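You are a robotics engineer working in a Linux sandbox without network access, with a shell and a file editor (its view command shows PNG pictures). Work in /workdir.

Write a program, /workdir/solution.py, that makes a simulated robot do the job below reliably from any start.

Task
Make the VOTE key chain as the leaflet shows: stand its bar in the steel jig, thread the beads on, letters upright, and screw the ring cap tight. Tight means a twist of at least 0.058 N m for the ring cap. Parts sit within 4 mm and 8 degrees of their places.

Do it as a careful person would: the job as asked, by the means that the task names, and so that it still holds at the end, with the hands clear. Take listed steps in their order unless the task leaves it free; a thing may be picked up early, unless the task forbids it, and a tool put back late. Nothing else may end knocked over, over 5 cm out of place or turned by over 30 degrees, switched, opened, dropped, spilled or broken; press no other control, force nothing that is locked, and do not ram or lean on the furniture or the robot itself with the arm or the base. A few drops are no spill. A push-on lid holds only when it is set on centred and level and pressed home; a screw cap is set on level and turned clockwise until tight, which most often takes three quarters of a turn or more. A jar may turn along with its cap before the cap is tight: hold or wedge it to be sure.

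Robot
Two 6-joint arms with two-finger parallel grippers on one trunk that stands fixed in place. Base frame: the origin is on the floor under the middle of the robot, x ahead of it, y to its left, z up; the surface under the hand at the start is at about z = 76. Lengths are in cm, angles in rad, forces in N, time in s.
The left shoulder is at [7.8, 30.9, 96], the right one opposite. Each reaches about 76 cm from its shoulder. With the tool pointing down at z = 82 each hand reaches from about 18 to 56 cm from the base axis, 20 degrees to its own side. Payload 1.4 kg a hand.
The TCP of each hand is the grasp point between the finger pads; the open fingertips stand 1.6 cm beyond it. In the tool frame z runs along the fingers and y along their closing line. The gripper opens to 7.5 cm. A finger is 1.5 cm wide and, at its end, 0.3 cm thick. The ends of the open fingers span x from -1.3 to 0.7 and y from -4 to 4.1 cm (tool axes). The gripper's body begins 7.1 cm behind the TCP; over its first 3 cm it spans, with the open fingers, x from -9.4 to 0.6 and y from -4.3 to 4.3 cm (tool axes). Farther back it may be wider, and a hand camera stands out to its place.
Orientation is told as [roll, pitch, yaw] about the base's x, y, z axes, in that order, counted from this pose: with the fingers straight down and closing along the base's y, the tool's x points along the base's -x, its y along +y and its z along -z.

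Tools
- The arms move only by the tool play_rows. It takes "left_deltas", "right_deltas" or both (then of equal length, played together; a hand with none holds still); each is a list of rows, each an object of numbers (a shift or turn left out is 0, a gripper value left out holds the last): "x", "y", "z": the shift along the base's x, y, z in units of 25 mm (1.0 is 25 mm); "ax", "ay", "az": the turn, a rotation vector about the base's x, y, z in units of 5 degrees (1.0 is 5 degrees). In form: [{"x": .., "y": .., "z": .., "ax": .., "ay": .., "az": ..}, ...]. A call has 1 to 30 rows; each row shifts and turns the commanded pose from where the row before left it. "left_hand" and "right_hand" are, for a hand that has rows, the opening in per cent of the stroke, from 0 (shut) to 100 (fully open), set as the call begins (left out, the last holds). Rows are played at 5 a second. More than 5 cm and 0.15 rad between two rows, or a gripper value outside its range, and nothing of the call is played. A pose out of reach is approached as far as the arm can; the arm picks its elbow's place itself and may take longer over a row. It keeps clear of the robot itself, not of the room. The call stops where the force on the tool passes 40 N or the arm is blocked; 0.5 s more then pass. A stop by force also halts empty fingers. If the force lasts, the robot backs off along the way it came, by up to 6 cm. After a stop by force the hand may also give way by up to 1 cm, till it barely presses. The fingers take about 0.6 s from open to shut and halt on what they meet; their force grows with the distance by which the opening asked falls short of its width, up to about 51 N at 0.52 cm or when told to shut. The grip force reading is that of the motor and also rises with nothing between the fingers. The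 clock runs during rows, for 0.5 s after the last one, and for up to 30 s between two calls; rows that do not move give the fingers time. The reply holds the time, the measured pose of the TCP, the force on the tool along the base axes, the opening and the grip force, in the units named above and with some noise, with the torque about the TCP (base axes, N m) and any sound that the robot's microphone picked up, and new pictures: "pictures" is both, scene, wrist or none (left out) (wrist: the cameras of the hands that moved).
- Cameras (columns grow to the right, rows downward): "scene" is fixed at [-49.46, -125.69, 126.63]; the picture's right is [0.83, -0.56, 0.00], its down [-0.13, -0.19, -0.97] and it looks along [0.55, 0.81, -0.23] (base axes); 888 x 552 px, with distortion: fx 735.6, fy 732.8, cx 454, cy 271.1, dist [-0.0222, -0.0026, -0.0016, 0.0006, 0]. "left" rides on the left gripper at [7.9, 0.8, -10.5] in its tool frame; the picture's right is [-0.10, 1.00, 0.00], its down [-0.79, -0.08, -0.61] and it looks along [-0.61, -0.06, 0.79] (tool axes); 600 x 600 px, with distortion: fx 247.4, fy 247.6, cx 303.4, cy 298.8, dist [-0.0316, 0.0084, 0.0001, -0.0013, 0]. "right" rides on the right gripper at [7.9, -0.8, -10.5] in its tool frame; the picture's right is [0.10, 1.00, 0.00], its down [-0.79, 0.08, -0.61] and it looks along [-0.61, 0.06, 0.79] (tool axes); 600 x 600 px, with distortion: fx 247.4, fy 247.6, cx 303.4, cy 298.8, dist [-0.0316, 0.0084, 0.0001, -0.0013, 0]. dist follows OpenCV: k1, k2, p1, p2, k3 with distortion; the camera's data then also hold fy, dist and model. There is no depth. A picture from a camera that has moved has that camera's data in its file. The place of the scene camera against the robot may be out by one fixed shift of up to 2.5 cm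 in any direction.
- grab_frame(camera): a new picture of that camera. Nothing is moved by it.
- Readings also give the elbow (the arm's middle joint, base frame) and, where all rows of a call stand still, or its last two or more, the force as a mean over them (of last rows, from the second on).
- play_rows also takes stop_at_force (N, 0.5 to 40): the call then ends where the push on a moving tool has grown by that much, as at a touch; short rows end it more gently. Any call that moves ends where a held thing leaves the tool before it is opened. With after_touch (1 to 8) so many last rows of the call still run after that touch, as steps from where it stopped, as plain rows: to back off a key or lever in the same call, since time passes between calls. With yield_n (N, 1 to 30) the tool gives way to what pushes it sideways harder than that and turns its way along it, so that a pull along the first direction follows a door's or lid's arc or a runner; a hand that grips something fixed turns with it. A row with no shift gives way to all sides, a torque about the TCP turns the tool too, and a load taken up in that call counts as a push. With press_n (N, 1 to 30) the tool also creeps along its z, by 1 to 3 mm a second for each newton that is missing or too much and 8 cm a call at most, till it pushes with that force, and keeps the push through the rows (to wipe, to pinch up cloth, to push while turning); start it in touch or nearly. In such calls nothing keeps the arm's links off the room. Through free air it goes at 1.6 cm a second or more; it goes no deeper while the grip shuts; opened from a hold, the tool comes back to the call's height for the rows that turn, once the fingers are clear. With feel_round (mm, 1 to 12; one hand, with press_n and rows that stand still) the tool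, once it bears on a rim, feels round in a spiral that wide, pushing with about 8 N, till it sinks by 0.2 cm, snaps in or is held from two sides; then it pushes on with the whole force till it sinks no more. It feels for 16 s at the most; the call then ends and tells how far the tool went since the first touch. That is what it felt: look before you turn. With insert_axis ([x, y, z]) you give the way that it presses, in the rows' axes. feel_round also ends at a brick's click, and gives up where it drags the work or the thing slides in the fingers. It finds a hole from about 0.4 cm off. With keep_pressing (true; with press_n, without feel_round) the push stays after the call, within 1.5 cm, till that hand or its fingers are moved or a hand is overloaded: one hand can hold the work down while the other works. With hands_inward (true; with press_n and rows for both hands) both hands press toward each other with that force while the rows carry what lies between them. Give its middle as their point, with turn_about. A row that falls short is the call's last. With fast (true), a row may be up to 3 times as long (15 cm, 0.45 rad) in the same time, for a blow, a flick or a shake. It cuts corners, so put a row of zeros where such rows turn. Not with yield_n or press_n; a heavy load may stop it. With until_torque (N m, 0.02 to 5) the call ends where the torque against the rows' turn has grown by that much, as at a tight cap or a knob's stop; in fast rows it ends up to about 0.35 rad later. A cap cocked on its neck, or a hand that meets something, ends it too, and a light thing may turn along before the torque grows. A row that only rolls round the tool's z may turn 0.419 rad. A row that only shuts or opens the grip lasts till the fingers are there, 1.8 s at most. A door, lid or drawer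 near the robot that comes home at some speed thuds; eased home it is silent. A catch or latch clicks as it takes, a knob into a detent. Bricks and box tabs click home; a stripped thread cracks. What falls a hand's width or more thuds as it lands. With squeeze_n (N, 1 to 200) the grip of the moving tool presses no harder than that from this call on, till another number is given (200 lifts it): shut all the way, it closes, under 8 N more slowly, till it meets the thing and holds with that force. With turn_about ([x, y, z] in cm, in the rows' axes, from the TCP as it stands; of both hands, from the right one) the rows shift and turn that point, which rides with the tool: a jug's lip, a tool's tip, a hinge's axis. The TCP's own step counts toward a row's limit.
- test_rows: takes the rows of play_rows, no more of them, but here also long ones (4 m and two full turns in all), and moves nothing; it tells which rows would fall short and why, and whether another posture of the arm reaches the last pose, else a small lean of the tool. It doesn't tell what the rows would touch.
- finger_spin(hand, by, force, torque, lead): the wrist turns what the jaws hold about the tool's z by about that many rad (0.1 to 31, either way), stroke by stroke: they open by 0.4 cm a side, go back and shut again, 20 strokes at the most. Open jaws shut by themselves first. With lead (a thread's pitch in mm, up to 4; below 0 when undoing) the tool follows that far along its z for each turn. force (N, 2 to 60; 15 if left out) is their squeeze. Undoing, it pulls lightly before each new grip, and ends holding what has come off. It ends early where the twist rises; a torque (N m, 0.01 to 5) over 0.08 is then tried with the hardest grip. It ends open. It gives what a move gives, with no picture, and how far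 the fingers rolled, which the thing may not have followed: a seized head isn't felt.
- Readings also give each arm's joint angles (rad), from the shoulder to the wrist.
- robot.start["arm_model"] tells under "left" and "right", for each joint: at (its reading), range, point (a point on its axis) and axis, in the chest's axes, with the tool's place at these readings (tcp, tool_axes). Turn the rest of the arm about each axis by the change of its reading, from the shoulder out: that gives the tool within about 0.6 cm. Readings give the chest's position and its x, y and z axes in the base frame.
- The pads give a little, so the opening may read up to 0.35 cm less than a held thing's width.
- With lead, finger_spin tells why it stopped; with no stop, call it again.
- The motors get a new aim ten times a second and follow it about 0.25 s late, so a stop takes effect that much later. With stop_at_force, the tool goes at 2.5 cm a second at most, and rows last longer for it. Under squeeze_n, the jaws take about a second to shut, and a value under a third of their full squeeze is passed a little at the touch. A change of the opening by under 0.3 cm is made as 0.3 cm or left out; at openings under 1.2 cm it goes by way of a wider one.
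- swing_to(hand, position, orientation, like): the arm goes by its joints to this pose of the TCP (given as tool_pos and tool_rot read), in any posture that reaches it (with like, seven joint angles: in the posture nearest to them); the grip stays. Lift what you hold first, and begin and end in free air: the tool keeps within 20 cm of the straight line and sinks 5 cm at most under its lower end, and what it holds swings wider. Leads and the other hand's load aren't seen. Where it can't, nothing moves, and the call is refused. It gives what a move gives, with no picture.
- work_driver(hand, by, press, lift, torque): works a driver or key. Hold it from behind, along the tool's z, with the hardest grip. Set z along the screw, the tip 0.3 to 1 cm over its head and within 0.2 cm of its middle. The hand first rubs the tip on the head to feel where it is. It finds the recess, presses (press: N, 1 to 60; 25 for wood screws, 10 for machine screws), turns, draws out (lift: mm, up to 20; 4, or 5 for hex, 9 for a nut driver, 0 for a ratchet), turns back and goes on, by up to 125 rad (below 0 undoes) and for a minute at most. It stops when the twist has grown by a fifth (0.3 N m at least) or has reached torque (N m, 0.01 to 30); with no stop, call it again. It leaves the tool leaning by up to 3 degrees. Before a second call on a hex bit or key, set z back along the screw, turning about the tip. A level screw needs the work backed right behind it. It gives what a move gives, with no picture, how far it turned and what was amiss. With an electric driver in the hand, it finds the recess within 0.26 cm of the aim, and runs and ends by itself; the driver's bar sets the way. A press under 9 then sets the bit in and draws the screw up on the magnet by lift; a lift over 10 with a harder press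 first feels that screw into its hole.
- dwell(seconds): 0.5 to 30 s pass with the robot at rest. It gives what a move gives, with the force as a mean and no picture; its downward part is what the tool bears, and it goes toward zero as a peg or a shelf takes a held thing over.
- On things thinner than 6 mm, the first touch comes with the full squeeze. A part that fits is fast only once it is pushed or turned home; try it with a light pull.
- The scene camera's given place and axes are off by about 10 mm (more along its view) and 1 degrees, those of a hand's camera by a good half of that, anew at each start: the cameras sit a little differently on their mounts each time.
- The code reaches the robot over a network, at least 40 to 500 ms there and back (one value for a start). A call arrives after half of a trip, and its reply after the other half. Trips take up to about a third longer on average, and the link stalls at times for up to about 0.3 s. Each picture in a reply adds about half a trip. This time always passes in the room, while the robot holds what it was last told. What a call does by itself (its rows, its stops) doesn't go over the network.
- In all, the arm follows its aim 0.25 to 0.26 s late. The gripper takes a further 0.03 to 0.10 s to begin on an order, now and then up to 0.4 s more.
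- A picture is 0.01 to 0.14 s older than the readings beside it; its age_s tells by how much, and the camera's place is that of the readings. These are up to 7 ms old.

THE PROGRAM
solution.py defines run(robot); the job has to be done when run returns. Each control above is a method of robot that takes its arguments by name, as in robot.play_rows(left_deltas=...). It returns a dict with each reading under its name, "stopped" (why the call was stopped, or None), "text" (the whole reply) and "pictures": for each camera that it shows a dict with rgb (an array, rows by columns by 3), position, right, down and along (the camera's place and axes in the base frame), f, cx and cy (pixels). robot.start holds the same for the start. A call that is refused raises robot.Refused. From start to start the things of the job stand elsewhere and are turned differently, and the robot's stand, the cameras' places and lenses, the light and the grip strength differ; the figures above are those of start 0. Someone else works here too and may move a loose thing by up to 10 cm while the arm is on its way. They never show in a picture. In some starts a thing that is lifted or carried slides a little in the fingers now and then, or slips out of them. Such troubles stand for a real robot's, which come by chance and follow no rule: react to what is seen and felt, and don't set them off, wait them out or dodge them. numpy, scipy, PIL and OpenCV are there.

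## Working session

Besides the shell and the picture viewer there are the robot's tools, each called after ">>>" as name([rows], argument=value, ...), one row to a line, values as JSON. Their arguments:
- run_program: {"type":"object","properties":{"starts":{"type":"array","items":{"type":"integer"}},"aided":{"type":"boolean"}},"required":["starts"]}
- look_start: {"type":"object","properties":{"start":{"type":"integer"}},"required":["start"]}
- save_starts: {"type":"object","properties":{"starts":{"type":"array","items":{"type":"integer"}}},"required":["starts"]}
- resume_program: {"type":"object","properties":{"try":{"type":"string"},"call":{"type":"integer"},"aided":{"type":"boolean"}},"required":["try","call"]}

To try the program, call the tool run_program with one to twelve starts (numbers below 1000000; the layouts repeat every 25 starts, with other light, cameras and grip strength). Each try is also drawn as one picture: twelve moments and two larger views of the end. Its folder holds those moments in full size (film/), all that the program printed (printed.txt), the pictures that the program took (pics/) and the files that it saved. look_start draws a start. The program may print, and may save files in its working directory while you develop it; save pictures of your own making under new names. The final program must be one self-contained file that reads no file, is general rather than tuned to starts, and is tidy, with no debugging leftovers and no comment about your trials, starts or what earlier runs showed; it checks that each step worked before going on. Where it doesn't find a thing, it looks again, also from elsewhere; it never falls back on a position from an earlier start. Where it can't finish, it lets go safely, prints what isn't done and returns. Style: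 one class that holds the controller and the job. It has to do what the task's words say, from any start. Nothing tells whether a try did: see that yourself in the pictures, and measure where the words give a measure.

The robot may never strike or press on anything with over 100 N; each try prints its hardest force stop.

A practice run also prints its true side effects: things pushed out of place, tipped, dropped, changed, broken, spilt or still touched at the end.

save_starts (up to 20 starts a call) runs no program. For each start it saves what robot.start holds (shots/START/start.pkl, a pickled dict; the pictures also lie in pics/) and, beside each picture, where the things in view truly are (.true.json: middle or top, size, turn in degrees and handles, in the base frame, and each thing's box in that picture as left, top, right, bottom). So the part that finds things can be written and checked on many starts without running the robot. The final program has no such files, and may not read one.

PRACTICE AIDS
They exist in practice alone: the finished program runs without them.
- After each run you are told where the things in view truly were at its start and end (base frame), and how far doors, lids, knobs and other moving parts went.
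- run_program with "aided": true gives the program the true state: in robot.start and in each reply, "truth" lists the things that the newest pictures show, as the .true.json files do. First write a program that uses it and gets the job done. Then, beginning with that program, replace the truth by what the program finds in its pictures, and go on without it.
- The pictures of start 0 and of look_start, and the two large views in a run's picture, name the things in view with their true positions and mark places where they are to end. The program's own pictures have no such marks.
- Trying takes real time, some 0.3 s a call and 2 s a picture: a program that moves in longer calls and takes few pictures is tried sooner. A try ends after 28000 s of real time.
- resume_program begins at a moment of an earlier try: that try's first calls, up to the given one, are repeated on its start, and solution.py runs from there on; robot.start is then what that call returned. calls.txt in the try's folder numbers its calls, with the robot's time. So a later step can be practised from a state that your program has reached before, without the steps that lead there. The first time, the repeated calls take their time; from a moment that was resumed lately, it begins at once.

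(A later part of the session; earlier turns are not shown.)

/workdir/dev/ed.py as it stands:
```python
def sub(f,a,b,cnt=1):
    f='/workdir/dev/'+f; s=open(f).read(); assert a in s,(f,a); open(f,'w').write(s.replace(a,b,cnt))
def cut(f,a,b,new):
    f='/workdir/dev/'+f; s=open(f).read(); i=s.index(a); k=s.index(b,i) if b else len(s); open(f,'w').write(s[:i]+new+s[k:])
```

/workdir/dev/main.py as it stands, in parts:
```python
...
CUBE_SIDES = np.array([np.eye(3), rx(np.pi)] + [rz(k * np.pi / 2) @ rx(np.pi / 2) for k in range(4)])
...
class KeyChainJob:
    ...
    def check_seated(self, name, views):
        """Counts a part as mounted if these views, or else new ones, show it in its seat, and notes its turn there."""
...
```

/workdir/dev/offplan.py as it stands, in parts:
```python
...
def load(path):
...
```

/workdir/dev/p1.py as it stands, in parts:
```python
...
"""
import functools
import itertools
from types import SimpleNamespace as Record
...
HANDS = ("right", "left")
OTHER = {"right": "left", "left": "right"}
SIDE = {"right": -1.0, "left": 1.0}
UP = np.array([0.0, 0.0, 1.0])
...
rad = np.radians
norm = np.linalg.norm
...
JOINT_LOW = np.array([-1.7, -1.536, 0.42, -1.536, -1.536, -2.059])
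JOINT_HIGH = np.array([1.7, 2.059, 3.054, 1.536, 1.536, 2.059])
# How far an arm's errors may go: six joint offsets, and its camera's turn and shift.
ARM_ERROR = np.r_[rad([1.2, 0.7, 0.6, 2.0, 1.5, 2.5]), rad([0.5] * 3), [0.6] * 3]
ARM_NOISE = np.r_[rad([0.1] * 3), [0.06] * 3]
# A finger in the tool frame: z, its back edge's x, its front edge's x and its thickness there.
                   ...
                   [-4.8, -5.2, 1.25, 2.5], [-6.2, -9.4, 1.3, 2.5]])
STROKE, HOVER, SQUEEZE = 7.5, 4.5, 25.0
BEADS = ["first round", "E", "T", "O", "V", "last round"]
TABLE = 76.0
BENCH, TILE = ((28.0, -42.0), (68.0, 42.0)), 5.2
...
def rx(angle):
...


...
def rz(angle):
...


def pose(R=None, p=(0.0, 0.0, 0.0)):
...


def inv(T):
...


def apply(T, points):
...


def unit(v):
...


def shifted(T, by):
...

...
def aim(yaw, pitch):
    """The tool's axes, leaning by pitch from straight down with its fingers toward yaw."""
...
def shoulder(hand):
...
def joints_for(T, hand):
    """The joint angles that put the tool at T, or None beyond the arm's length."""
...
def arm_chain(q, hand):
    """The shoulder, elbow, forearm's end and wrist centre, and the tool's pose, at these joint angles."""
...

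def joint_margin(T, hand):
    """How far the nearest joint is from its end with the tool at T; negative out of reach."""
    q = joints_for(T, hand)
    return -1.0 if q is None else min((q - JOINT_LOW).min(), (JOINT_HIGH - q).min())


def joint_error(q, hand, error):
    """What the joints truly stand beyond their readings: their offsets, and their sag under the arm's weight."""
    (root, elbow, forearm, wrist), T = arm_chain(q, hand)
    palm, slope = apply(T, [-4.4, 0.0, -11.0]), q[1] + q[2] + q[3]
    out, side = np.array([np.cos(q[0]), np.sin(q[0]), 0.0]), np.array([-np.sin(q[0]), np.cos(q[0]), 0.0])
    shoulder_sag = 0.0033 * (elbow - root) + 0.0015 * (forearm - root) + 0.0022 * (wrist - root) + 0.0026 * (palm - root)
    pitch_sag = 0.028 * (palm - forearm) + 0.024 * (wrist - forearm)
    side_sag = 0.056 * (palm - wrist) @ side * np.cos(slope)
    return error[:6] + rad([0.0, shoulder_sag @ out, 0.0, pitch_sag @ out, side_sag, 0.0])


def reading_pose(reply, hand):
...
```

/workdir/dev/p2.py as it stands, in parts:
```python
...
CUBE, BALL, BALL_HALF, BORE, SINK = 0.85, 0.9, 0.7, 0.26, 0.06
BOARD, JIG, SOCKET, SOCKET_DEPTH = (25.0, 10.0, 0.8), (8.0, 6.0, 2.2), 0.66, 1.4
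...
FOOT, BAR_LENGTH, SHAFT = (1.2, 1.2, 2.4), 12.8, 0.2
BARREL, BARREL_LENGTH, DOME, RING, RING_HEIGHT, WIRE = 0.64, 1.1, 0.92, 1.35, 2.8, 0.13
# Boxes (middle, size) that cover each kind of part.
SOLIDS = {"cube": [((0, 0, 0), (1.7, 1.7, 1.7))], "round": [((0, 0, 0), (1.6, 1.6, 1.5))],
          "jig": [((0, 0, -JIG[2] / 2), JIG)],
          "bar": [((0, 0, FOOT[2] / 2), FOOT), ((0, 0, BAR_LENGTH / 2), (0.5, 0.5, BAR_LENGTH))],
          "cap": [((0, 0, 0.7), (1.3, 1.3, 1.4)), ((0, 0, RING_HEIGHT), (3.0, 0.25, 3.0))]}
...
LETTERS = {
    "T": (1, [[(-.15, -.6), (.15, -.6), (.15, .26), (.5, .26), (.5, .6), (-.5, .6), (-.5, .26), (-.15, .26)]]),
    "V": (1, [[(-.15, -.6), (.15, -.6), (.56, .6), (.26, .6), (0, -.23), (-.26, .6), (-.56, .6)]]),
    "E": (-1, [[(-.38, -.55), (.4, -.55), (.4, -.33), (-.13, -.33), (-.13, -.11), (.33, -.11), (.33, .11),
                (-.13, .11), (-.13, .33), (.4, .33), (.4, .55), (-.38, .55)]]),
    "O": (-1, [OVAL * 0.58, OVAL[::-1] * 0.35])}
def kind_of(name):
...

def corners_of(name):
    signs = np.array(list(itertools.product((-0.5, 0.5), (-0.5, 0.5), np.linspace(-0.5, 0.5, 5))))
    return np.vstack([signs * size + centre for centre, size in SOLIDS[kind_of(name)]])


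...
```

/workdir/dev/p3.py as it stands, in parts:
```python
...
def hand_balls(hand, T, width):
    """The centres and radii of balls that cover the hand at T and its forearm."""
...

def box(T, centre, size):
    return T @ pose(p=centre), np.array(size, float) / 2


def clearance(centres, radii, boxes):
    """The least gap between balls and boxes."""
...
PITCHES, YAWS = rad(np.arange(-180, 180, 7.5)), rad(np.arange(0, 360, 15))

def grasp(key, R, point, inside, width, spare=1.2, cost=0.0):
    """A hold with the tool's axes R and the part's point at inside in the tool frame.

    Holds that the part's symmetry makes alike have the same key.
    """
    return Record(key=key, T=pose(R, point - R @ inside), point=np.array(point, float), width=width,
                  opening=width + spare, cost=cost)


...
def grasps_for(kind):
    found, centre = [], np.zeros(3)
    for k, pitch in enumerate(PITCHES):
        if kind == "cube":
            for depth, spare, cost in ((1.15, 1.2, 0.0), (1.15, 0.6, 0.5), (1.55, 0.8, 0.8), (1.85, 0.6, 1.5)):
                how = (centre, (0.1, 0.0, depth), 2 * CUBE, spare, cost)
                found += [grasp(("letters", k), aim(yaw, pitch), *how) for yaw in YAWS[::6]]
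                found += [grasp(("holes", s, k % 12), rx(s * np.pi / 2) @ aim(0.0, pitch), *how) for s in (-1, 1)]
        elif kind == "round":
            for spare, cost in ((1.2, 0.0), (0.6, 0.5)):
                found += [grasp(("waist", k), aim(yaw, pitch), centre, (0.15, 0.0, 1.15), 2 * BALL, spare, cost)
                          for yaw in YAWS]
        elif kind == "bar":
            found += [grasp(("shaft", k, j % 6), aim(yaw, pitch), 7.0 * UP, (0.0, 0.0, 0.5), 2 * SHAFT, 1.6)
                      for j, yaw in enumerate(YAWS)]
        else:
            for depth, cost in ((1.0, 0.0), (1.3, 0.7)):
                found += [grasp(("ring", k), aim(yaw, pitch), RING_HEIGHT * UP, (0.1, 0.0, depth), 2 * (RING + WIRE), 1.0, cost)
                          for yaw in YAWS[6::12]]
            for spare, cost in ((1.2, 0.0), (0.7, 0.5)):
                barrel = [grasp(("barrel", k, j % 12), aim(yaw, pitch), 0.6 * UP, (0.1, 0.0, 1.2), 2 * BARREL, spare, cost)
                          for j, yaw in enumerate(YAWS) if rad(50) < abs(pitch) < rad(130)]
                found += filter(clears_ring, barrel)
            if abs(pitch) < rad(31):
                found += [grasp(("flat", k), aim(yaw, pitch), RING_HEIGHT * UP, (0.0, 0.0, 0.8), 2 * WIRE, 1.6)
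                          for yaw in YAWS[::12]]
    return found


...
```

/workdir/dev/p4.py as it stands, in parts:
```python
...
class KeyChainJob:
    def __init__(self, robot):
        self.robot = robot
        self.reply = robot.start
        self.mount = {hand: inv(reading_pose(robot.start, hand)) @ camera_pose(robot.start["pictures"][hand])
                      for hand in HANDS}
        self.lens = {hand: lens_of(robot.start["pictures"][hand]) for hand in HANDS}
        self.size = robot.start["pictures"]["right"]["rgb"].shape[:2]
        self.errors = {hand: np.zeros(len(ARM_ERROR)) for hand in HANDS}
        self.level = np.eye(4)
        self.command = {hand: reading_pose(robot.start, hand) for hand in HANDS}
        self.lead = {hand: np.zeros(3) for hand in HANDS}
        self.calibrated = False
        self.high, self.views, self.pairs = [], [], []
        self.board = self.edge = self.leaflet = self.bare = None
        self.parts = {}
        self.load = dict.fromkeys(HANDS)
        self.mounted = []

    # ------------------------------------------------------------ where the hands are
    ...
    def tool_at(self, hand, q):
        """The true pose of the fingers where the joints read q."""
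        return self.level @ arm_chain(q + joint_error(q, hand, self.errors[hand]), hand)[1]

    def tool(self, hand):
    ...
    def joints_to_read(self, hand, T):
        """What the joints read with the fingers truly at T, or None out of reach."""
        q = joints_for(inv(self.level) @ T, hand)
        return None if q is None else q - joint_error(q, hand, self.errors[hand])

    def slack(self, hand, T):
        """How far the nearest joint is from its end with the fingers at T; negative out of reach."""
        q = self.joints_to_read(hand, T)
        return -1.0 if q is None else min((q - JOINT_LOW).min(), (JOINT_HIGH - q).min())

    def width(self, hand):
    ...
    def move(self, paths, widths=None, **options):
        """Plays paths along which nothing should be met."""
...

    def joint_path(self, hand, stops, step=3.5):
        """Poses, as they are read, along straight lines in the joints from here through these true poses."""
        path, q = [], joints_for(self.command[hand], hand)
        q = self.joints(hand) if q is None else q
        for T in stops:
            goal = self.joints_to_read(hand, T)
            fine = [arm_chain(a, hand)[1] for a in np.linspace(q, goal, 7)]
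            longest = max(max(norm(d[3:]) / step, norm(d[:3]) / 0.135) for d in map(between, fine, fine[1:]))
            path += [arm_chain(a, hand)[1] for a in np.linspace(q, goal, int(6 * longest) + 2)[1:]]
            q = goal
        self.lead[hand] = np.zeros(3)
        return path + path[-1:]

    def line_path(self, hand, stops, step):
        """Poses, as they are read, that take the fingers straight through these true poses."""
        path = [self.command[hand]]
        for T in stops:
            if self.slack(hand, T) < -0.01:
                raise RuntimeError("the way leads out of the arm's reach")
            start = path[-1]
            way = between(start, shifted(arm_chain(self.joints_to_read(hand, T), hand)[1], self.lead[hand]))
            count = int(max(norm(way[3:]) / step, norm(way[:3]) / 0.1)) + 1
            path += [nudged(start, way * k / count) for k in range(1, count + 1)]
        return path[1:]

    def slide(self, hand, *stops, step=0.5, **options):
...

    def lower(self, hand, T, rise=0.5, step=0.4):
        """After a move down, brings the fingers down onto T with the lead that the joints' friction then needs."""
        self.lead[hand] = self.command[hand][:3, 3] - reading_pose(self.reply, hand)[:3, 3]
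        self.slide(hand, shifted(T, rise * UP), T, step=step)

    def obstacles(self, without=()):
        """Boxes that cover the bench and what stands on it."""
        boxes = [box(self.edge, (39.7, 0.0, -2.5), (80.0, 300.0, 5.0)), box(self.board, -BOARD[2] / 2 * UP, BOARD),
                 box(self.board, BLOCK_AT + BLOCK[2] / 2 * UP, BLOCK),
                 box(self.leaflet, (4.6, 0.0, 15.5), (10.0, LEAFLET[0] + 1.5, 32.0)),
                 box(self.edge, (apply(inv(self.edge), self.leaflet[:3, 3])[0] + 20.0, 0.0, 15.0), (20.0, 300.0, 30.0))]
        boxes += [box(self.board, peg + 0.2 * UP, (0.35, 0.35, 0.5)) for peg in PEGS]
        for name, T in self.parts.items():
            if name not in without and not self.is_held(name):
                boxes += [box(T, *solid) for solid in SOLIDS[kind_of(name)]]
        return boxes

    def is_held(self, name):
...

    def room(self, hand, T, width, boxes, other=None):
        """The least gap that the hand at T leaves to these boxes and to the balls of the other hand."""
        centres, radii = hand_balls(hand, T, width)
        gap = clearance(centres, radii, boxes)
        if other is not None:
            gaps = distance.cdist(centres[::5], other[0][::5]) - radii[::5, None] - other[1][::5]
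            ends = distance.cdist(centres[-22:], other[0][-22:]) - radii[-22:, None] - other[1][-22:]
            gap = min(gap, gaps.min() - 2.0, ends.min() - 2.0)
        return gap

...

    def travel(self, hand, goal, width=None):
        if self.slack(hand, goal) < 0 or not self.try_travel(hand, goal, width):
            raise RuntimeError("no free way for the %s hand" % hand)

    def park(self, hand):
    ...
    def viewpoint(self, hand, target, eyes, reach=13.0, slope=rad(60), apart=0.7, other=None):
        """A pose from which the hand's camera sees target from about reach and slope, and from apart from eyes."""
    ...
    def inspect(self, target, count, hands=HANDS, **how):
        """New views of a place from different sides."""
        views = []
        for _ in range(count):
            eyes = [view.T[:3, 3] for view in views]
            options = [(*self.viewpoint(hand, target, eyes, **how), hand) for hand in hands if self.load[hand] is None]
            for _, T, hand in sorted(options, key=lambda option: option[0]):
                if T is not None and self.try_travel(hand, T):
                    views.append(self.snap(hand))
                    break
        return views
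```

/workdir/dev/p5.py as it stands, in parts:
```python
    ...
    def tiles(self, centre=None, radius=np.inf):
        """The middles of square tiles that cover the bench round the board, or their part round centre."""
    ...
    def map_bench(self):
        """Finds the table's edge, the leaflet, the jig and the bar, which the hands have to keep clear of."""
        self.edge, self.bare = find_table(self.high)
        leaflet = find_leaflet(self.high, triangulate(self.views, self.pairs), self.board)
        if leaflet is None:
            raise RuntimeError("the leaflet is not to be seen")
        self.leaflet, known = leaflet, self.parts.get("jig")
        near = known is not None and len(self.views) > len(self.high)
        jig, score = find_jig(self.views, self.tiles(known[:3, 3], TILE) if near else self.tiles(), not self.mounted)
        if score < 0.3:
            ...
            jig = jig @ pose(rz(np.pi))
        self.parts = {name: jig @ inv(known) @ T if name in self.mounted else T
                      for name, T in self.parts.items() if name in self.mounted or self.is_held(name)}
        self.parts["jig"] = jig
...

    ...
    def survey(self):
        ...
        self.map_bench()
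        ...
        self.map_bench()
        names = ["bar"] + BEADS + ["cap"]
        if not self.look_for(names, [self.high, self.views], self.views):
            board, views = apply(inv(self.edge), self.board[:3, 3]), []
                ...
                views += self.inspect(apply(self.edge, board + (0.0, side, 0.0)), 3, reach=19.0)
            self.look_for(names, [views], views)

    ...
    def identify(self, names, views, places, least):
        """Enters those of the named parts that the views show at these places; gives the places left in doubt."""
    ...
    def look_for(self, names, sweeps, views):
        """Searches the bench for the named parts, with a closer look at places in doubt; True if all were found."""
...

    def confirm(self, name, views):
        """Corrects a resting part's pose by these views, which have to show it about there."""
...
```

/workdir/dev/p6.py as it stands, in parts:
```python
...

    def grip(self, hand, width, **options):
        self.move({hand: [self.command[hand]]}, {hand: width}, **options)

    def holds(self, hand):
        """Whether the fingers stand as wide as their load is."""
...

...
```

```bash
cd /workdir/dev; cat > /tmp/e1.py <<'EOF'
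from ed import *
sub('p1.py','import functools\n','import collections\nimport functools\n')
sub('p1.py','''JOINT_HIGH = np.array([1.7, 2.059, 3.054, 1.536, 1.536, 2.059])
''','''JOINT_HIGH = np.array([1.7, 2.059, 3.054, 1.536, 1.536, 2.059])
# Near full stretch the elbow's angle changes fast, so the room that it has left counts for less.
LOW_WEIGHT = np.array([1.0, 1.0, 0.35, 1.0, 1.0, 1.0])
''')
sub('p1.py','''STROKE, HOVER, SQUEEZE = 7.5, 4.5, 25.0
BEADS = ["first round", "E", "T", "O", "V", "last round"]
''','''# The gripper's stroke, how high it pauses over a part and over a part's mate, its squeeze (N) and a tight twist (N m).
STROKE, HOVER, STANDOFF, SQUEEZE, TWIST = 7.5, 4.5, 0.7, 25.0, 0.08
BEADS = ["first round", "E", "T", "O", "V", "last round"]
ORDER = ["bar"] + BEADS + ["cap"]
''')
cut('p1.py','def joint_margin','def joint_error','')

sub('p2.py','''# Boxes (middle, size)''','''# How far the cap sinks over the bar's tip by itself, how much farther when screwed, and how much a turn.
CAP_MOUTH, THREAD, PITCH = 0.55, 0.28, 0.07
# Boxes (middle, size)''')
sub('p2.py','''SOLIDS = {"cube": [((0, 0, 0), (1.7, 1.7, 1.7))], "round": [((0, 0, 0), (1.6, 1.6, 1.5))],
          "jig": [((0, 0, -JIG[2] / 2), JIG)],''','''SOLIDS = {"cube": [((0, 0, 0), (1.7, 1.7, 1.7))], "jig": [((0, 0, -JIG[2] / 2), JIG)],
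          "round": [((0, 0, 0), (1.6, 1.6, 0.8)), ((0, 0, 0), (1.1, 1.1, 1.4))],''')
sub('p2.py','''def corners_of(name):''','''def half_height(bead):
    return CUBE if bead in LETTERS else BALL_HALF


def seat_height(name):
    """How high a part's frame lies over the bar's underside once it is put on."""
    if name not in BEADS:
        return {"bar": 0.0, "cap": BAR_LENGTH - CAP_MOUTH}[name]
    return FOOT[2] + sum(2 * half_height(below) for below in BEADS[:BEADS.index(name)]) + half_height(name)


def corners_of(name):''')

sub('p3.py','''def box(T, centre, size):''','''def thinned(centres, radii):
    """Fewer balls, for distances that need not be exact."""
    keep = (radii > 0) | (np.arange(len(radii)) % 5 == 0)
    return centres[keep], radii[keep]


def box(T, centre, size):''')
sub('p3.py','''def grasp(key, R''','''def hover_for(name):
    """How high over its hold on a part the hand may travel."""
    return HOVER + 3.5 * (name == "bar")


def grasp(key, R''')
cut('p3.py','''        else:
            for depth, cost in ((1.0, 0.0), (1.3, 0.7)):''',None,'''        elif rad(70) < abs(pitch) < rad(130):
            for (j, yaw), (spare, cost) in itertools.product(enumerate(YAWS), ((1.2, 0.0), (0.6, 0.5))):
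                barrel = (grasp(("barrel", k, j % 12), aim(yaw, pitch), height * UP, (0.1, 0.0, 1.2), 2 * BARREL, spare, cost)
                          for height in (0.6, 0.45, 0.3))
                found += itertools.islice(filter(clears_ring, barrel), 1)
        elif rad(-10) < pitch < rad(50):
            how = (RING_HEIGHT * UP, (0.0, 0.0, 0.8))
            found += [grasp(("ring flat", k), aim(yaw, pitch), *how, 2 * WIRE, 1.6) for yaw in YAWS[::12]]
            found += [grasp(("ring edges", k), aim(yaw, pitch), *how, 2 * (RING + WIRE)) for yaw in YAWS[6::12]]
    return found


def rests_for(kind):
    """The poses in which a part may be put down, over the origin."""
    if kind == "cube":
        return [pose(rz(yaw) @ side, CUBE * UP) for side in CUBE_SIDES for yaw in YAWS[:6]]
    if kind == "round":
        return [pose(side, BALL_HALF * UP) for side in CUBE_SIDES[:2]]
    if kind == "bar":
        return [pose(rz(yaw)) @ pose(rx(np.pi / 2), (0.0, 5.0, FOOT[0] / 2)) for yaw in YAWS]
    return [pose(rz(yaw)) @ pose(rx(rad(tilt)) @ rz(rad(roll)), (0.0, 2.0, height)) for yaw in YAWS[::2]
            for tilt, roll, height in ((98, 0, 0.8), (91, 24, 0.7), (91, -24, 0.7))]
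''')

sub('p4.py','''        self.calibrated = False
''','''        self.bias = {hand: np.zeros(3) for hand in HANDS}
        self.calibrated = False
''')
sub('p4.py','''        self.mounted = []
''','''        self.mounted, self.placed = [], 0
        self.turned, self.tight = 0.0, False
        self.attempt, self.setbacks = None, collections.Counter()
''')
sub('p4.py','''        return self.level @ arm_chain(q + joint_error(q, hand, self.errors[hand]), hand)[1]''',
'''        return shifted(self.level @ arm_chain(q + joint_error(q, hand, self.errors[hand]), hand)[1], self.bias[hand])''')
sub('p4.py','joints_for(inv(self.level) @ T, hand)','joints_for(inv(self.level) @ shifted(T, -self.bias[hand]), hand)')
sub('p4.py','min((q - JOINT_LOW).min(), (JOINT_HIGH - q).min())','min(((q - JOINT_LOW) * LOW_WEIGHT).min(), (JOINT_HIGH - q).min())')
sub('p4.py','''        self.lead[hand] = np.zeros(3)
        return path + path[-1:]''','''        self.lead[hand], self.bias[hand] = np.zeros(3), np.zeros(3)
        return path + path[-1:]''')
sub('p4.py','self.slack(hand, T) < -0.01','self.slack(hand, T) < -0.02')
cut('p4.py','    def lower(','    def obstacles','''    def lower(self, hand, T, rise=0.6, step=0.3):
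        """After a move down, brings the fingers down onto T with the lead that the joints' friction then needs."""
        trail = self.command[hand][:3, 3] - reading_pose(self.reply, hand)[:3, 3]
        self.lead[hand] = np.clip(0.3 * self.lead[hand] + 0.7 * trail, -0.4, 0.4)
        self.slide(hand, shifted(T, rise * UP), T, step=step)

''')
cut('p4.py','    def room(','    def travel(','''    def balls(self, hand, T, width):
        """The centres and radii of balls that cover a hand at T, its forearm and its load."""
        centres, radii = hand_balls(hand, T, width)
        if (load := self.load[hand]) is None:
            return centres, radii
        corners = apply(T @ load.T, corners_of(load.name))
        return np.vstack([centres, corners]), np.r_[radii, np.zeros(len(corners))]

    def other_balls(self, hand):
        return thinned(*self.balls(OTHER[hand], self.tool(OTHER[hand]), self.width(OTHER[hand])))

    def room(self, hand, T, width, boxes, other=None):
        """The least gap that the hand at T leaves to these boxes and to the balls of the other hand."""
        centres, radii = self.balls(hand, T, width)
        gap = clearance(centres, radii, boxes)
        if other is not None:
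            centres, radii = thinned(centres, radii)
            gap = min(gap, (distance.cdist(centres, other[0]) - radii[:, None] - other[1]).min() - 2.0)
        return gap

    def withdraw(self, hand, length=4.0):
        """Draws a hand off what it is near, in the direction that leaves it the most room."""
        T, boxes, other = self.tool(hand), self.obstacles(), self.other_balls(hand)
        back, inward = -T[:3, 2], unit((shoulder(hand) - T[:3, 3]) * [1, 1, 0])

        def merit(way):
            stops = [shifted(T, share * length * way) for share in (0.1, 0.2, 0.35, 0.6, 1.0)]
            gaps = [min(self.room(hand, stop, self.width(hand), boxes, other), 1.0) for stop in stops]
            return sum(gap + 4 * min(gap, 0.1) for gap in gaps) - 50 * (self.slack(hand, stops[-1]) < 0)

        ways = unit(np.array([UP, back, back + UP, back * [1, 1, 0.01], inward + UP, inward]))
        self.slide(hand, shifted(T, length * max(ways, key=lambda way: merit(way) + 0.2 * way[2])))

    def route(self, hand, goal, width):
        """Poses through which the hand gets to goal with room around it and its load, or None."""
        boxes, other, start = self.obstacles(), self.other_balls(hand), self.tool(hand)
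        ends = [(T[:3, 3], self.room(hand, T, width, boxes, other)) for T in (start, goal)]
        if ends[1][1] < 0:
            return None

        def leg_is_free(a, b):
            qa, qb = self.joints_to_read(hand, a), self.joints_to_read(hand, b)
            for q in np.linspace(qa, qb, int(np.abs((qb - qa) * [55, 55, 45, 25, 20, 12]).sum() / 1.5) + 2)[1:-1]:
                T = self.tool_at(hand, q)
                wanted = min([1.5] + [gap - 0.2 + 0.15 * norm(T[:3, 3] - end) for end, gap in ends])
                if self.room(hand, T, width, boxes, other) < wanted:
                    return False
            return True

        def detours(T):
            lifts = [[0, 0, 4], [0, 0, 10], [-3, 0, 8], [-6, 0, max(96 - T[2, 3], 2)], [-12, 0, 6],
                     [-14, 0, max(98 - T[2, 3], 2)], [-2, 8, 3], [-2, -8, 3], -6 * T[:3, 2], 5 * UP - 6 * T[:3, 2]]
            return [[]] + [[via] for by in lifts if self.slack(hand, via := shifted(T, by)) > 0.02]

        def cost(way):
            """Its length, and more where a load that slipped would miss the table."""
            places = apply(inv(self.edge), [T[:3, 3] for T in way])
            overhang = np.maximum(3.0 - places[:, 0], 0.0).sum() * (self.load[hand] is not None)
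            return norm(np.diff(places, axis=0), axis=1).sum() + 3 * overhang

        hubs = [[]] + [[pose(aim(-0.3 * SIDE[hand], 0.4), [x, 20.0 * SIDE[hand], 98.0])] for x in (30.0, 40.0)]
        ways = [[start] + a + b + c + [goal] for a, b, c in itertools.product(detours(start), hubs, detours(goal))]
        known = {}
        for way in sorted(ways, key=cost):
            legs = {(id(a), id(b)): (a, b) for a, b in zip(way, way[1:])}
            if all(known.get(mark, True) for mark in legs):
                if all(mark in known or known.setdefault(mark, leg_is_free(*leg)) for mark, leg in legs.items()):
                    return way[1:]
        return None

    def try_travel(self, hand, goal, width=None):
        """Takes a hand to goal through free air, sending the other hand aside if need be; False with no free way."""
        if self.slack(hand, goal) < 0:
            return False
        span = max(self.width(hand), width or 0.0)
        if self.room(hand, goal, span, [], self.other_balls(hand)) < 1.0 or (way := self.route(hand, goal, span)) is None:
            self.park(OTHER[hand])
            if width is not None and width < span:
                self.grip(hand, span := width)
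            way = self.route(hand, goal, span)
        if way is not None:
            self.move({hand: self.joint_path(hand, way)}, None if width is None else {hand: width})
        return way is not None

''')
sub('p4.py','''        if self.slack(hand, goal) < 0 or not self.try_travel(hand, goal, width):''','''        if not self.try_travel(hand, goal, width):''')
sub('p4.py','''            options = [(*self.viewpoint(hand, target, eyes, **how), hand) for hand in hands if self.load[hand] is None]
            for _, T, hand in sorted(options, key=lambda option: option[0]):''','''            options = [(*self.viewpoint(hand, target, eyes, **how), hand) for hand in hands]
            for _, T, hand in sorted(options, key=lambda option: option[0] + 2 * (self.load[option[2]] is not None)):''')
sub('p4.py','''    def joint_path(''','''    def grip(self, hand, width, **options):
        self.move({hand: [self.command[hand]]}, {hand: width}, **options)

    def joint_path(''')
cut('p6.py','    def grip(','    def holds(self','')

sub('p5.py','''self.tiles(), not self.mounted)''','''self.tiles(), not self.placed)''')
sub('p5.py','''        self.parts = {name: jig @ inv(known) @ T if name in self.mounted else T
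                      for name, T in self.parts.items() if name in self.mounted or self.is_held(name)}''','''        stack = ORDER[:self.placed]
        self.parts = {name: jig @ inv(known) @ T if name in stack else T
                      for name, T in self.parts.items() if name in stack or self.is_held(name)}''')
sub('p5.py','''        names = ["bar"] + BEADS + ["cap"]
        if not self.look_for(names, [self.high, self.views], self.views):''','''        if self.placed > len(self.mounted) and not self.check_seated(ORDER[self.placed - 1], []):
            self.placed -= 1
            del self.parts[ORDER[self.placed]]
        if not self.look_for(ORDER, [self.high, self.views], self.views):''')
sub('p5.py','self.look_for(names, [views], views)','self.look_for(ORDER, [views], views)')
sub('p5.py','''    def confirm(self''','''    def find_again(self, name):
        """Looks at a part that was put down, since it may have settled another way."""
        place = apply(self.parts[name], SOLIDS[kind_of(name)][0][0])
        views = self.inspect(place, 3)
        del self.parts[name]
        self.identify([name], views, [place], 0.36)

    def confirm(self''')
EOF
PYTHONPATH=/workdir/dev python3 /tmp/e1.py && bash build.sh
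cd /workdir; python3 lay.py | head -40
```

```text
--- 0 [28.08, 43.22, 98.11] [35.04, -23.02, 100.5] [-0.0, -0.0, 95.99]
board 41.0,1.0,77.0 y-90 | jig 38.4,-24.1,77.1 y35 | blue v 38.4,4.4,77.6 y-96 | gold e 39.9,14.9,76.8 y-82 | bar 43.6,-8.8,83.2 y-90 | leaflet 56.0,-10.0,90.5 y-90 | red t 38.4,10.8,77.6 y-85 | ring cap 47.3,-7.9,76.6 y-14 t92 | round 34.6,-4.6,76.7 y80 | round 34.6,6.6,76.7 y167 | silver o 44.8,7.3,77.6 y-11
--- 1 [23.98, 48.37, 98.48] [26.58, -6.79, 98.42] [0.0, 0.01, 96.0]
board 46.0,11.0,77.0 y-90 | jig 44.3,-6.7,77.1 y-171 | blue v 43.8,11.4,77.6 y-171 | gold e 50.5,5.5,77.6 y-29 | bar 48.6,1.2,83.2 y-90 | leaflet 60.6,-0.8,90.5 y-89 | red t 43.4,20.8,77.6 y-85 | ring cap 39.5,13.2,76.7 y147 t90 | round 45.4,0.8,77.5 y-91 | round 46.5,7.8,77.5 y144 | silver o 48.6,20.8,77.6 y-76
--- 2 [28.08, 43.09, 98.16] [27.38, -19.11, 102.32] [0.0, 0.0, 95.99]
board 51.0,1.0,77.0 y-90 | jig 48.2,-18.1,77.1 y-167 | blue v 44.6,3.8,76.8 y-70 | gold e 50.9,-1.2,77.6 y47 | bar 53.6,-8.8,83.2 y-90 | leaflet 66.0,-10.0,90.5 y-90 | red t 44.5,8.9,76.8 y103 t90 | ring cap 48.8,-11.4,77.1 y-51 t109 | round 53.5,-5.3,77.5 y105 | round 56.9,-8.7,76.7 y-166 | silver o 53.6,10.8,77.6 y-76
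--- 3 [31.71, 23.66, 98.37] [27.12, -3.19, 98.44] [0.01, -0.01, 96.01]
board 46.0,16.0,77.0 y-90 | jig 45.4,-5.5,77.1 y37 | blue v 43.5,8.8,77.6 y104 | gold e 39.6,25.3,76.8 y-43 | bar 48.6,6.2,83.2 y-90 | leaflet 61.0,5.0,90.5 y-90 | red t 43.4,25.8,77.6 y-85 | ring cap 39.6,15.5,76.5 y-173 t99 | round 45.0,20.1,77.5 y-60 | round 53.4,21.2,76.8 y-164 t78 | silver o 48.6,25.8,77.6 y-76
--- 4 [31.37, 11.34, 98.33] [25.34, -10.02, 102.02] [-0.0, -0.01, 96.02]
board 46.0,6.0,77.0 y-90 | jig 47.5,-15.0,77.1 y-90 | blue v 52.2,19.2,76.8 y136 | gold e 39.0,14.6,76.8 y29 | bar 48.6,-3.8,83.2 y-90 | leaflet 61.0,-5.0,90.5 y-90 | red t 43.4,15.8,77.6 y-85 | ring cap 49.9,0.7,77.3 y12 t98 | round 39.9,0.5,76.7 y-114 | round 44.5,-7.7,76.7 y150 | silver o 50.1,13.1,77.6 y104
--- 5 [31.72, 10.43, 98.4] [31.5, -11.15, 98.43] [-0.0, -0.01, 96.0]
board 46.0,6.0,77.0 y-90 | jig 44.6,-14.7,77.1 y44 | blue v 44.2,0.4,77.6 y160 | gold e 51.9,19.7,76.8 y32 | bar 48.6,-3.8,83.2 y-90 | leaflet 61.0,-5.0,90.5 y-90 | red t 41.3,20.0,76.8 y-120 | ring cap 41.2,-6.7,76.7 y79 t89 | round 39.8,7.1,76.7 y-3 | round 45.3,-5.9,77.5 y163 | silver o 38.9,1.9,76.8 y-83 t90
--- 6 [26.55, 6.94, 98.38] [31.86, -23.3, 98.39] [-0.01, -0.01, 96.01]
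board 41.0,-4.0,77.0 y-90 | jig 38.9,-29.1,77.1 y-101 | blue v 34.2,-1.1,76.8 y-110 t90 | gold e 48.0,-7.9,76.8 y0 t90 | bar 43.6,-13.8,83.2 y-90 | leaflet 56.0,-15.0,90.5 y-90 | red t 38.4,5.8,77.6 y-85 | ring cap 45.4,0.3,77.2 y54 t104 | round 43.4,-4.7,77.5 y-79 | round 46.0,-18.0,76.7 y-47 | silver o 34.6,-6.3,76.8 y-128
--- 7 [29.53, 15.79, 98.39] [28.48, -42.06, 98.14] [0.02, -0.01, 96.0]
board 41.0,11.0,77.0 y-90 | jig 41.6,-7.6,77.1 y-79 | blue v 42.6,24.3,77.3 y-47 t26 | gold e 37.4,17.3,77.6 y-105 | bar 43.6,1.2,83.2 y-90 | leaflet 54.4,-3.0,90.5 y-90 | red t 49.4,21.8,76.8 y-105 t90 | ring cap 38.4,1.2,78.9 y-90 | round 34.6,13.7,76.7 y117 | round 38.4,8.0,77.5 y-90 | silver o 42.6,17.9,77.6 y-78
--- 8 [35.06, 24.43, 98.4] [26.98, -4.08, 98.44] [-0.02, 0.01, 96.01]
board 46.0,11.0,77.0 y-90 | jig 45.4,-7.4,77.1 y2 | blue v 40.1,14.7,77.3 y144 t28 | gold e 46.1,6.0,77.6 y170 | bar 48.6,1.2,83.2 y-90 | leaflet 60.1,-7.0,90.5 y-91 | red t 49.8,24.8,76.8 y66 | ring cap 47.9,16.0,77.3 y-59 t97 | round 37.0,8.0,76.7 y-140 | round 37.4,18.2,76.8 y131 t102 | silver o 53.7,19.4,76.8 y-92 t90
--- 9 [30.65, 13.18, 100.48] [31.6, -11.19, 98.42] [-0.01, 0.01, 96.0]
board 46.0,6.0,77.0 y-90 | jig 47.6,-16.7,77.1 y-111 | blue v 39.7,3.6,76.8 y113 | gold e 48.6,3.0,77.6 y-102 | bar 48.6,-3.8,83.2 y-90 | leaflet 61.0,-5.0,90.5 y-90 | red t 39.1,12.7,76.8 y34 | ring cap 40.0,-2.3,76.6 y-178 t92 | round 40.1,-7.4,76.7 y-170 | round 46.8,12.4,77.5 y-69 | silver o 47.9,19.7,76.8 y76 t90
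--- 10 [24.99, 47.06, 101.59] [25.43, -10.17, 101.43] [0.0, -0.03, 96.01]
board 46.0,11.0,77.0 y-90 | jig 46.9,-15.1,77.1 y139 | blue v 58.9,25.8,76.8 y152 | gold e 50.1,11.6,77.6 y168 | bar 48.6,1.2,83.2 y-90 | leaflet 61.0,0.0,90.5 y-90 | red t 39.2,14.1,76.8 y26 t90 | ring cap 44.2,-2.4,76.7 y99 t89 | round 43.0,10.5,77.5 y-102 | round 43.5,6.8,77.5 y67 | silver o 46.4,25.0,76.8 y84
--- 11 [33.17, 21.37, 98.42] [26.08, -8.07, 98.42] [0.0, -0.0, 96.0]
board 41.0,11.0,77.0 y-90 | jig 38.6,-9.5,77.1 y3 | blue v 34.7,8.8,76.8 y-41 | gold e 41.1,8.9,77.6 y135 | bar 43.6,1.2,83.2 y-90 | leaflet 56.0,0.0,90.5 y-90 | red t 40.1,24.7,76.8 y36 | ring cap 34.9,-2.1,76.5 y4 t97 | round 39.0,19.6,77.5 y43 | round 40.6,1.2,77.5 y-116 | silver o 36.0,25.0,76.8 y148
--- 12 [29.2, 40.87, 98.16] [29.8, -25.76, 102.68] [-0.0, 0.02, 95.99]
board 46.0,-4.0,77.0 y-90 | jig 45.2,-28.7,77.1 y100 | blue v 43.4,-0.6,77.6 y-96 | gold e 39.2,-15.8,76.8 y-62 t90 | bar 48.6,-13.8,83.2 y-90 | leaflet 60.6,-15.5,90.5 y-90 | red t 40.8,9.8,76.8 y-148 | ring cap 45.3,-12.2,77.3 y-62 t98 | round 39.5,-7.8,76.7 y-179 | round 47.9,-6.0,77.5 y-104 | silver o 49.4,8.3,77.6 y157
--- 13 [30.75, 24.69, 98.4] [26.69, -6.22, 98.37] [-0.01, -0.01, 96.01]
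board 46.0,16.0,77.0 y-90 | jig 46.9,-8.8,77.1 y106 | blue v 43.3,22.6,77.6 y-127 | gold e 39.6,2.2,76.8 y39 | bar 48.6,6.2,83.2 y-90 | leaflet 61.0,5.0,90.5 y-90 | red t 39.6,20.7,76.8 y-6 | ring cap 50.9,12.7,77.0 y-60 t81 | round 40.1,29.9,76.7 y147 | round 46.8,24.4,77.5 y169 | silver o 52.1,29.7,76.8 y-145 t90
--- 14 [32.02, 22.93, 103.07] [27.1, -3.26, 98.43] [0.02, -0.0, 96.0]
board 44.2,16.4,77.0 y-90 | jig 45.4,-9.5,77.1 y39 | blue v 44.4,17.9,77.6 y-36 | gold e 51.7,14.5,76.8 y143 | bar 46.9,6.6,83.2 y-90 | leaflet 61.0,5.0,90.5 y-90 | red t 41.4,28.8,77.6 y73 | ring cap 38.3,14.0,77.0 y-98 t114 | round 40.1,2.0,76.7 y164 | round 51.7,6.8,76.7 y-6 | silver o 46.8,26.2,77.6 y-76
--- 15 [26.2, 7.63, 98.41] [32.07, -23.09, 98.41] [0.01, 0.0, 95.99]
board 51.0,-4.0,77.0 y-90 | jig 50.7,-27.9,77.1 y-81 | blue v 44.7,0.5,76.8 y80 | gold e 51.0,0.1,77.6 y-68 | bar 53.6,-13.8,83.2 y-90 | leaflet 66.0,-15.0,90.5 y-90 | red t 52.5,10.0,76.8 y-87 | ring cap 45.5,-9.1,76.9 y78 t83 | round 48.3,-17.9,76.7 y-70 | round 55.4,-2.6,77.5 y110 | silver o 57.1,9.3,76.8 y-179
--- 16 [30.98, 12.69, 98.4] [25.36, -10.12, 102.29] [-0.01, 0.0, 95.99]
board 46.0,6.0,77.0 y-90 | jig 45.9,-17.9,77.1 y-61 | blue v 40.2,6.2,77.3 y58 t27 | gold e 40.4,-7.6,76.8 y-157 | bar 48.6,-3.8,83.2 y-90 | leaflet 61.0,-5.0,90.5 y-90 | red t 43.4,15.8,77.6 y-85 | ring cap 50.8,1.5,77.0 y-57 t80 | round 40.9,19.5,76.7 y-114 | round 41.1,1.2,77.5 y-50 | silver o 47.6,12.8,77.6 y36
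--- 17 [26.33, 45.53, 98.24] [31.49, -11.02, 98.44] [0.0, -0.01, 96.0]
board 49.7,4.6,77.0 y-87 | jig 53.1,-19.7,77.1 y-2 | blue v 47.1,10.5,77.6 y141 | gold e 52.4,1.7,77.6 y-99 | bar 52.8,-5.1,83.2 y-87 | leaflet 66.0,-5.0,90.5 y-90 | red t 46.6,14.2,77.6 y-82 | ring cap 48.3,-7.3,77.3 y89 t98 | round 41.8,1.8,76.7 y-54 t180 | round 56.8,14.7,76.7 y-2 | silver o 56.4,19.1,76.8 y-125
--- 18 [26.59, 45.1, 100.45] [25.16, -46.83, 101.11] [0.02, 0.02, 95.99]
jig 52.7,-18.8,77.1 y157 | blue v 55.6,13.2,77.6 y-160 | gold e 44.6,6.7,76.8 y-154 | bar 53.6,-3.8,83.2 y-90 | red t 51.1,16.1,77.6 y134 | ring cap 50.6,-5.8,77.1 y-9 t106 | round 44.7,-1.4,76.7 y112 | round 53.6,-0.7,77.5 y13 | silver o 55.0,5.7,77.6 y59
--- 19 [29.93, 14.79, 98.34] [30.67, -13.48, 98.34] [0.01, -0.01, 96.01]
board 41.0,6.0,77.0 y-90 | jig 42.5,-15.0,77.1 y-90 | blue v 38.4,9.4,77.6 y-96 | gold e 43.6,3.0,77.6 y-102 | bar 43.6,-3.8,83.2 y-90 | leaflet 55.1,-6.1,90.5 y-90 | red t 34.6,13.7,76.8 y-32 | ring cap 36.5,3.4,77.1 y90 t78 | round 35.9,19.9,76.7 y126 | round 45.0,10.8,77.5 y75 | silver o 42.1,19.5,76.8 y-90Exception ignored on flushing sys.stdout:
BrokenPipeError: [Errno 32] Broken pipe
```

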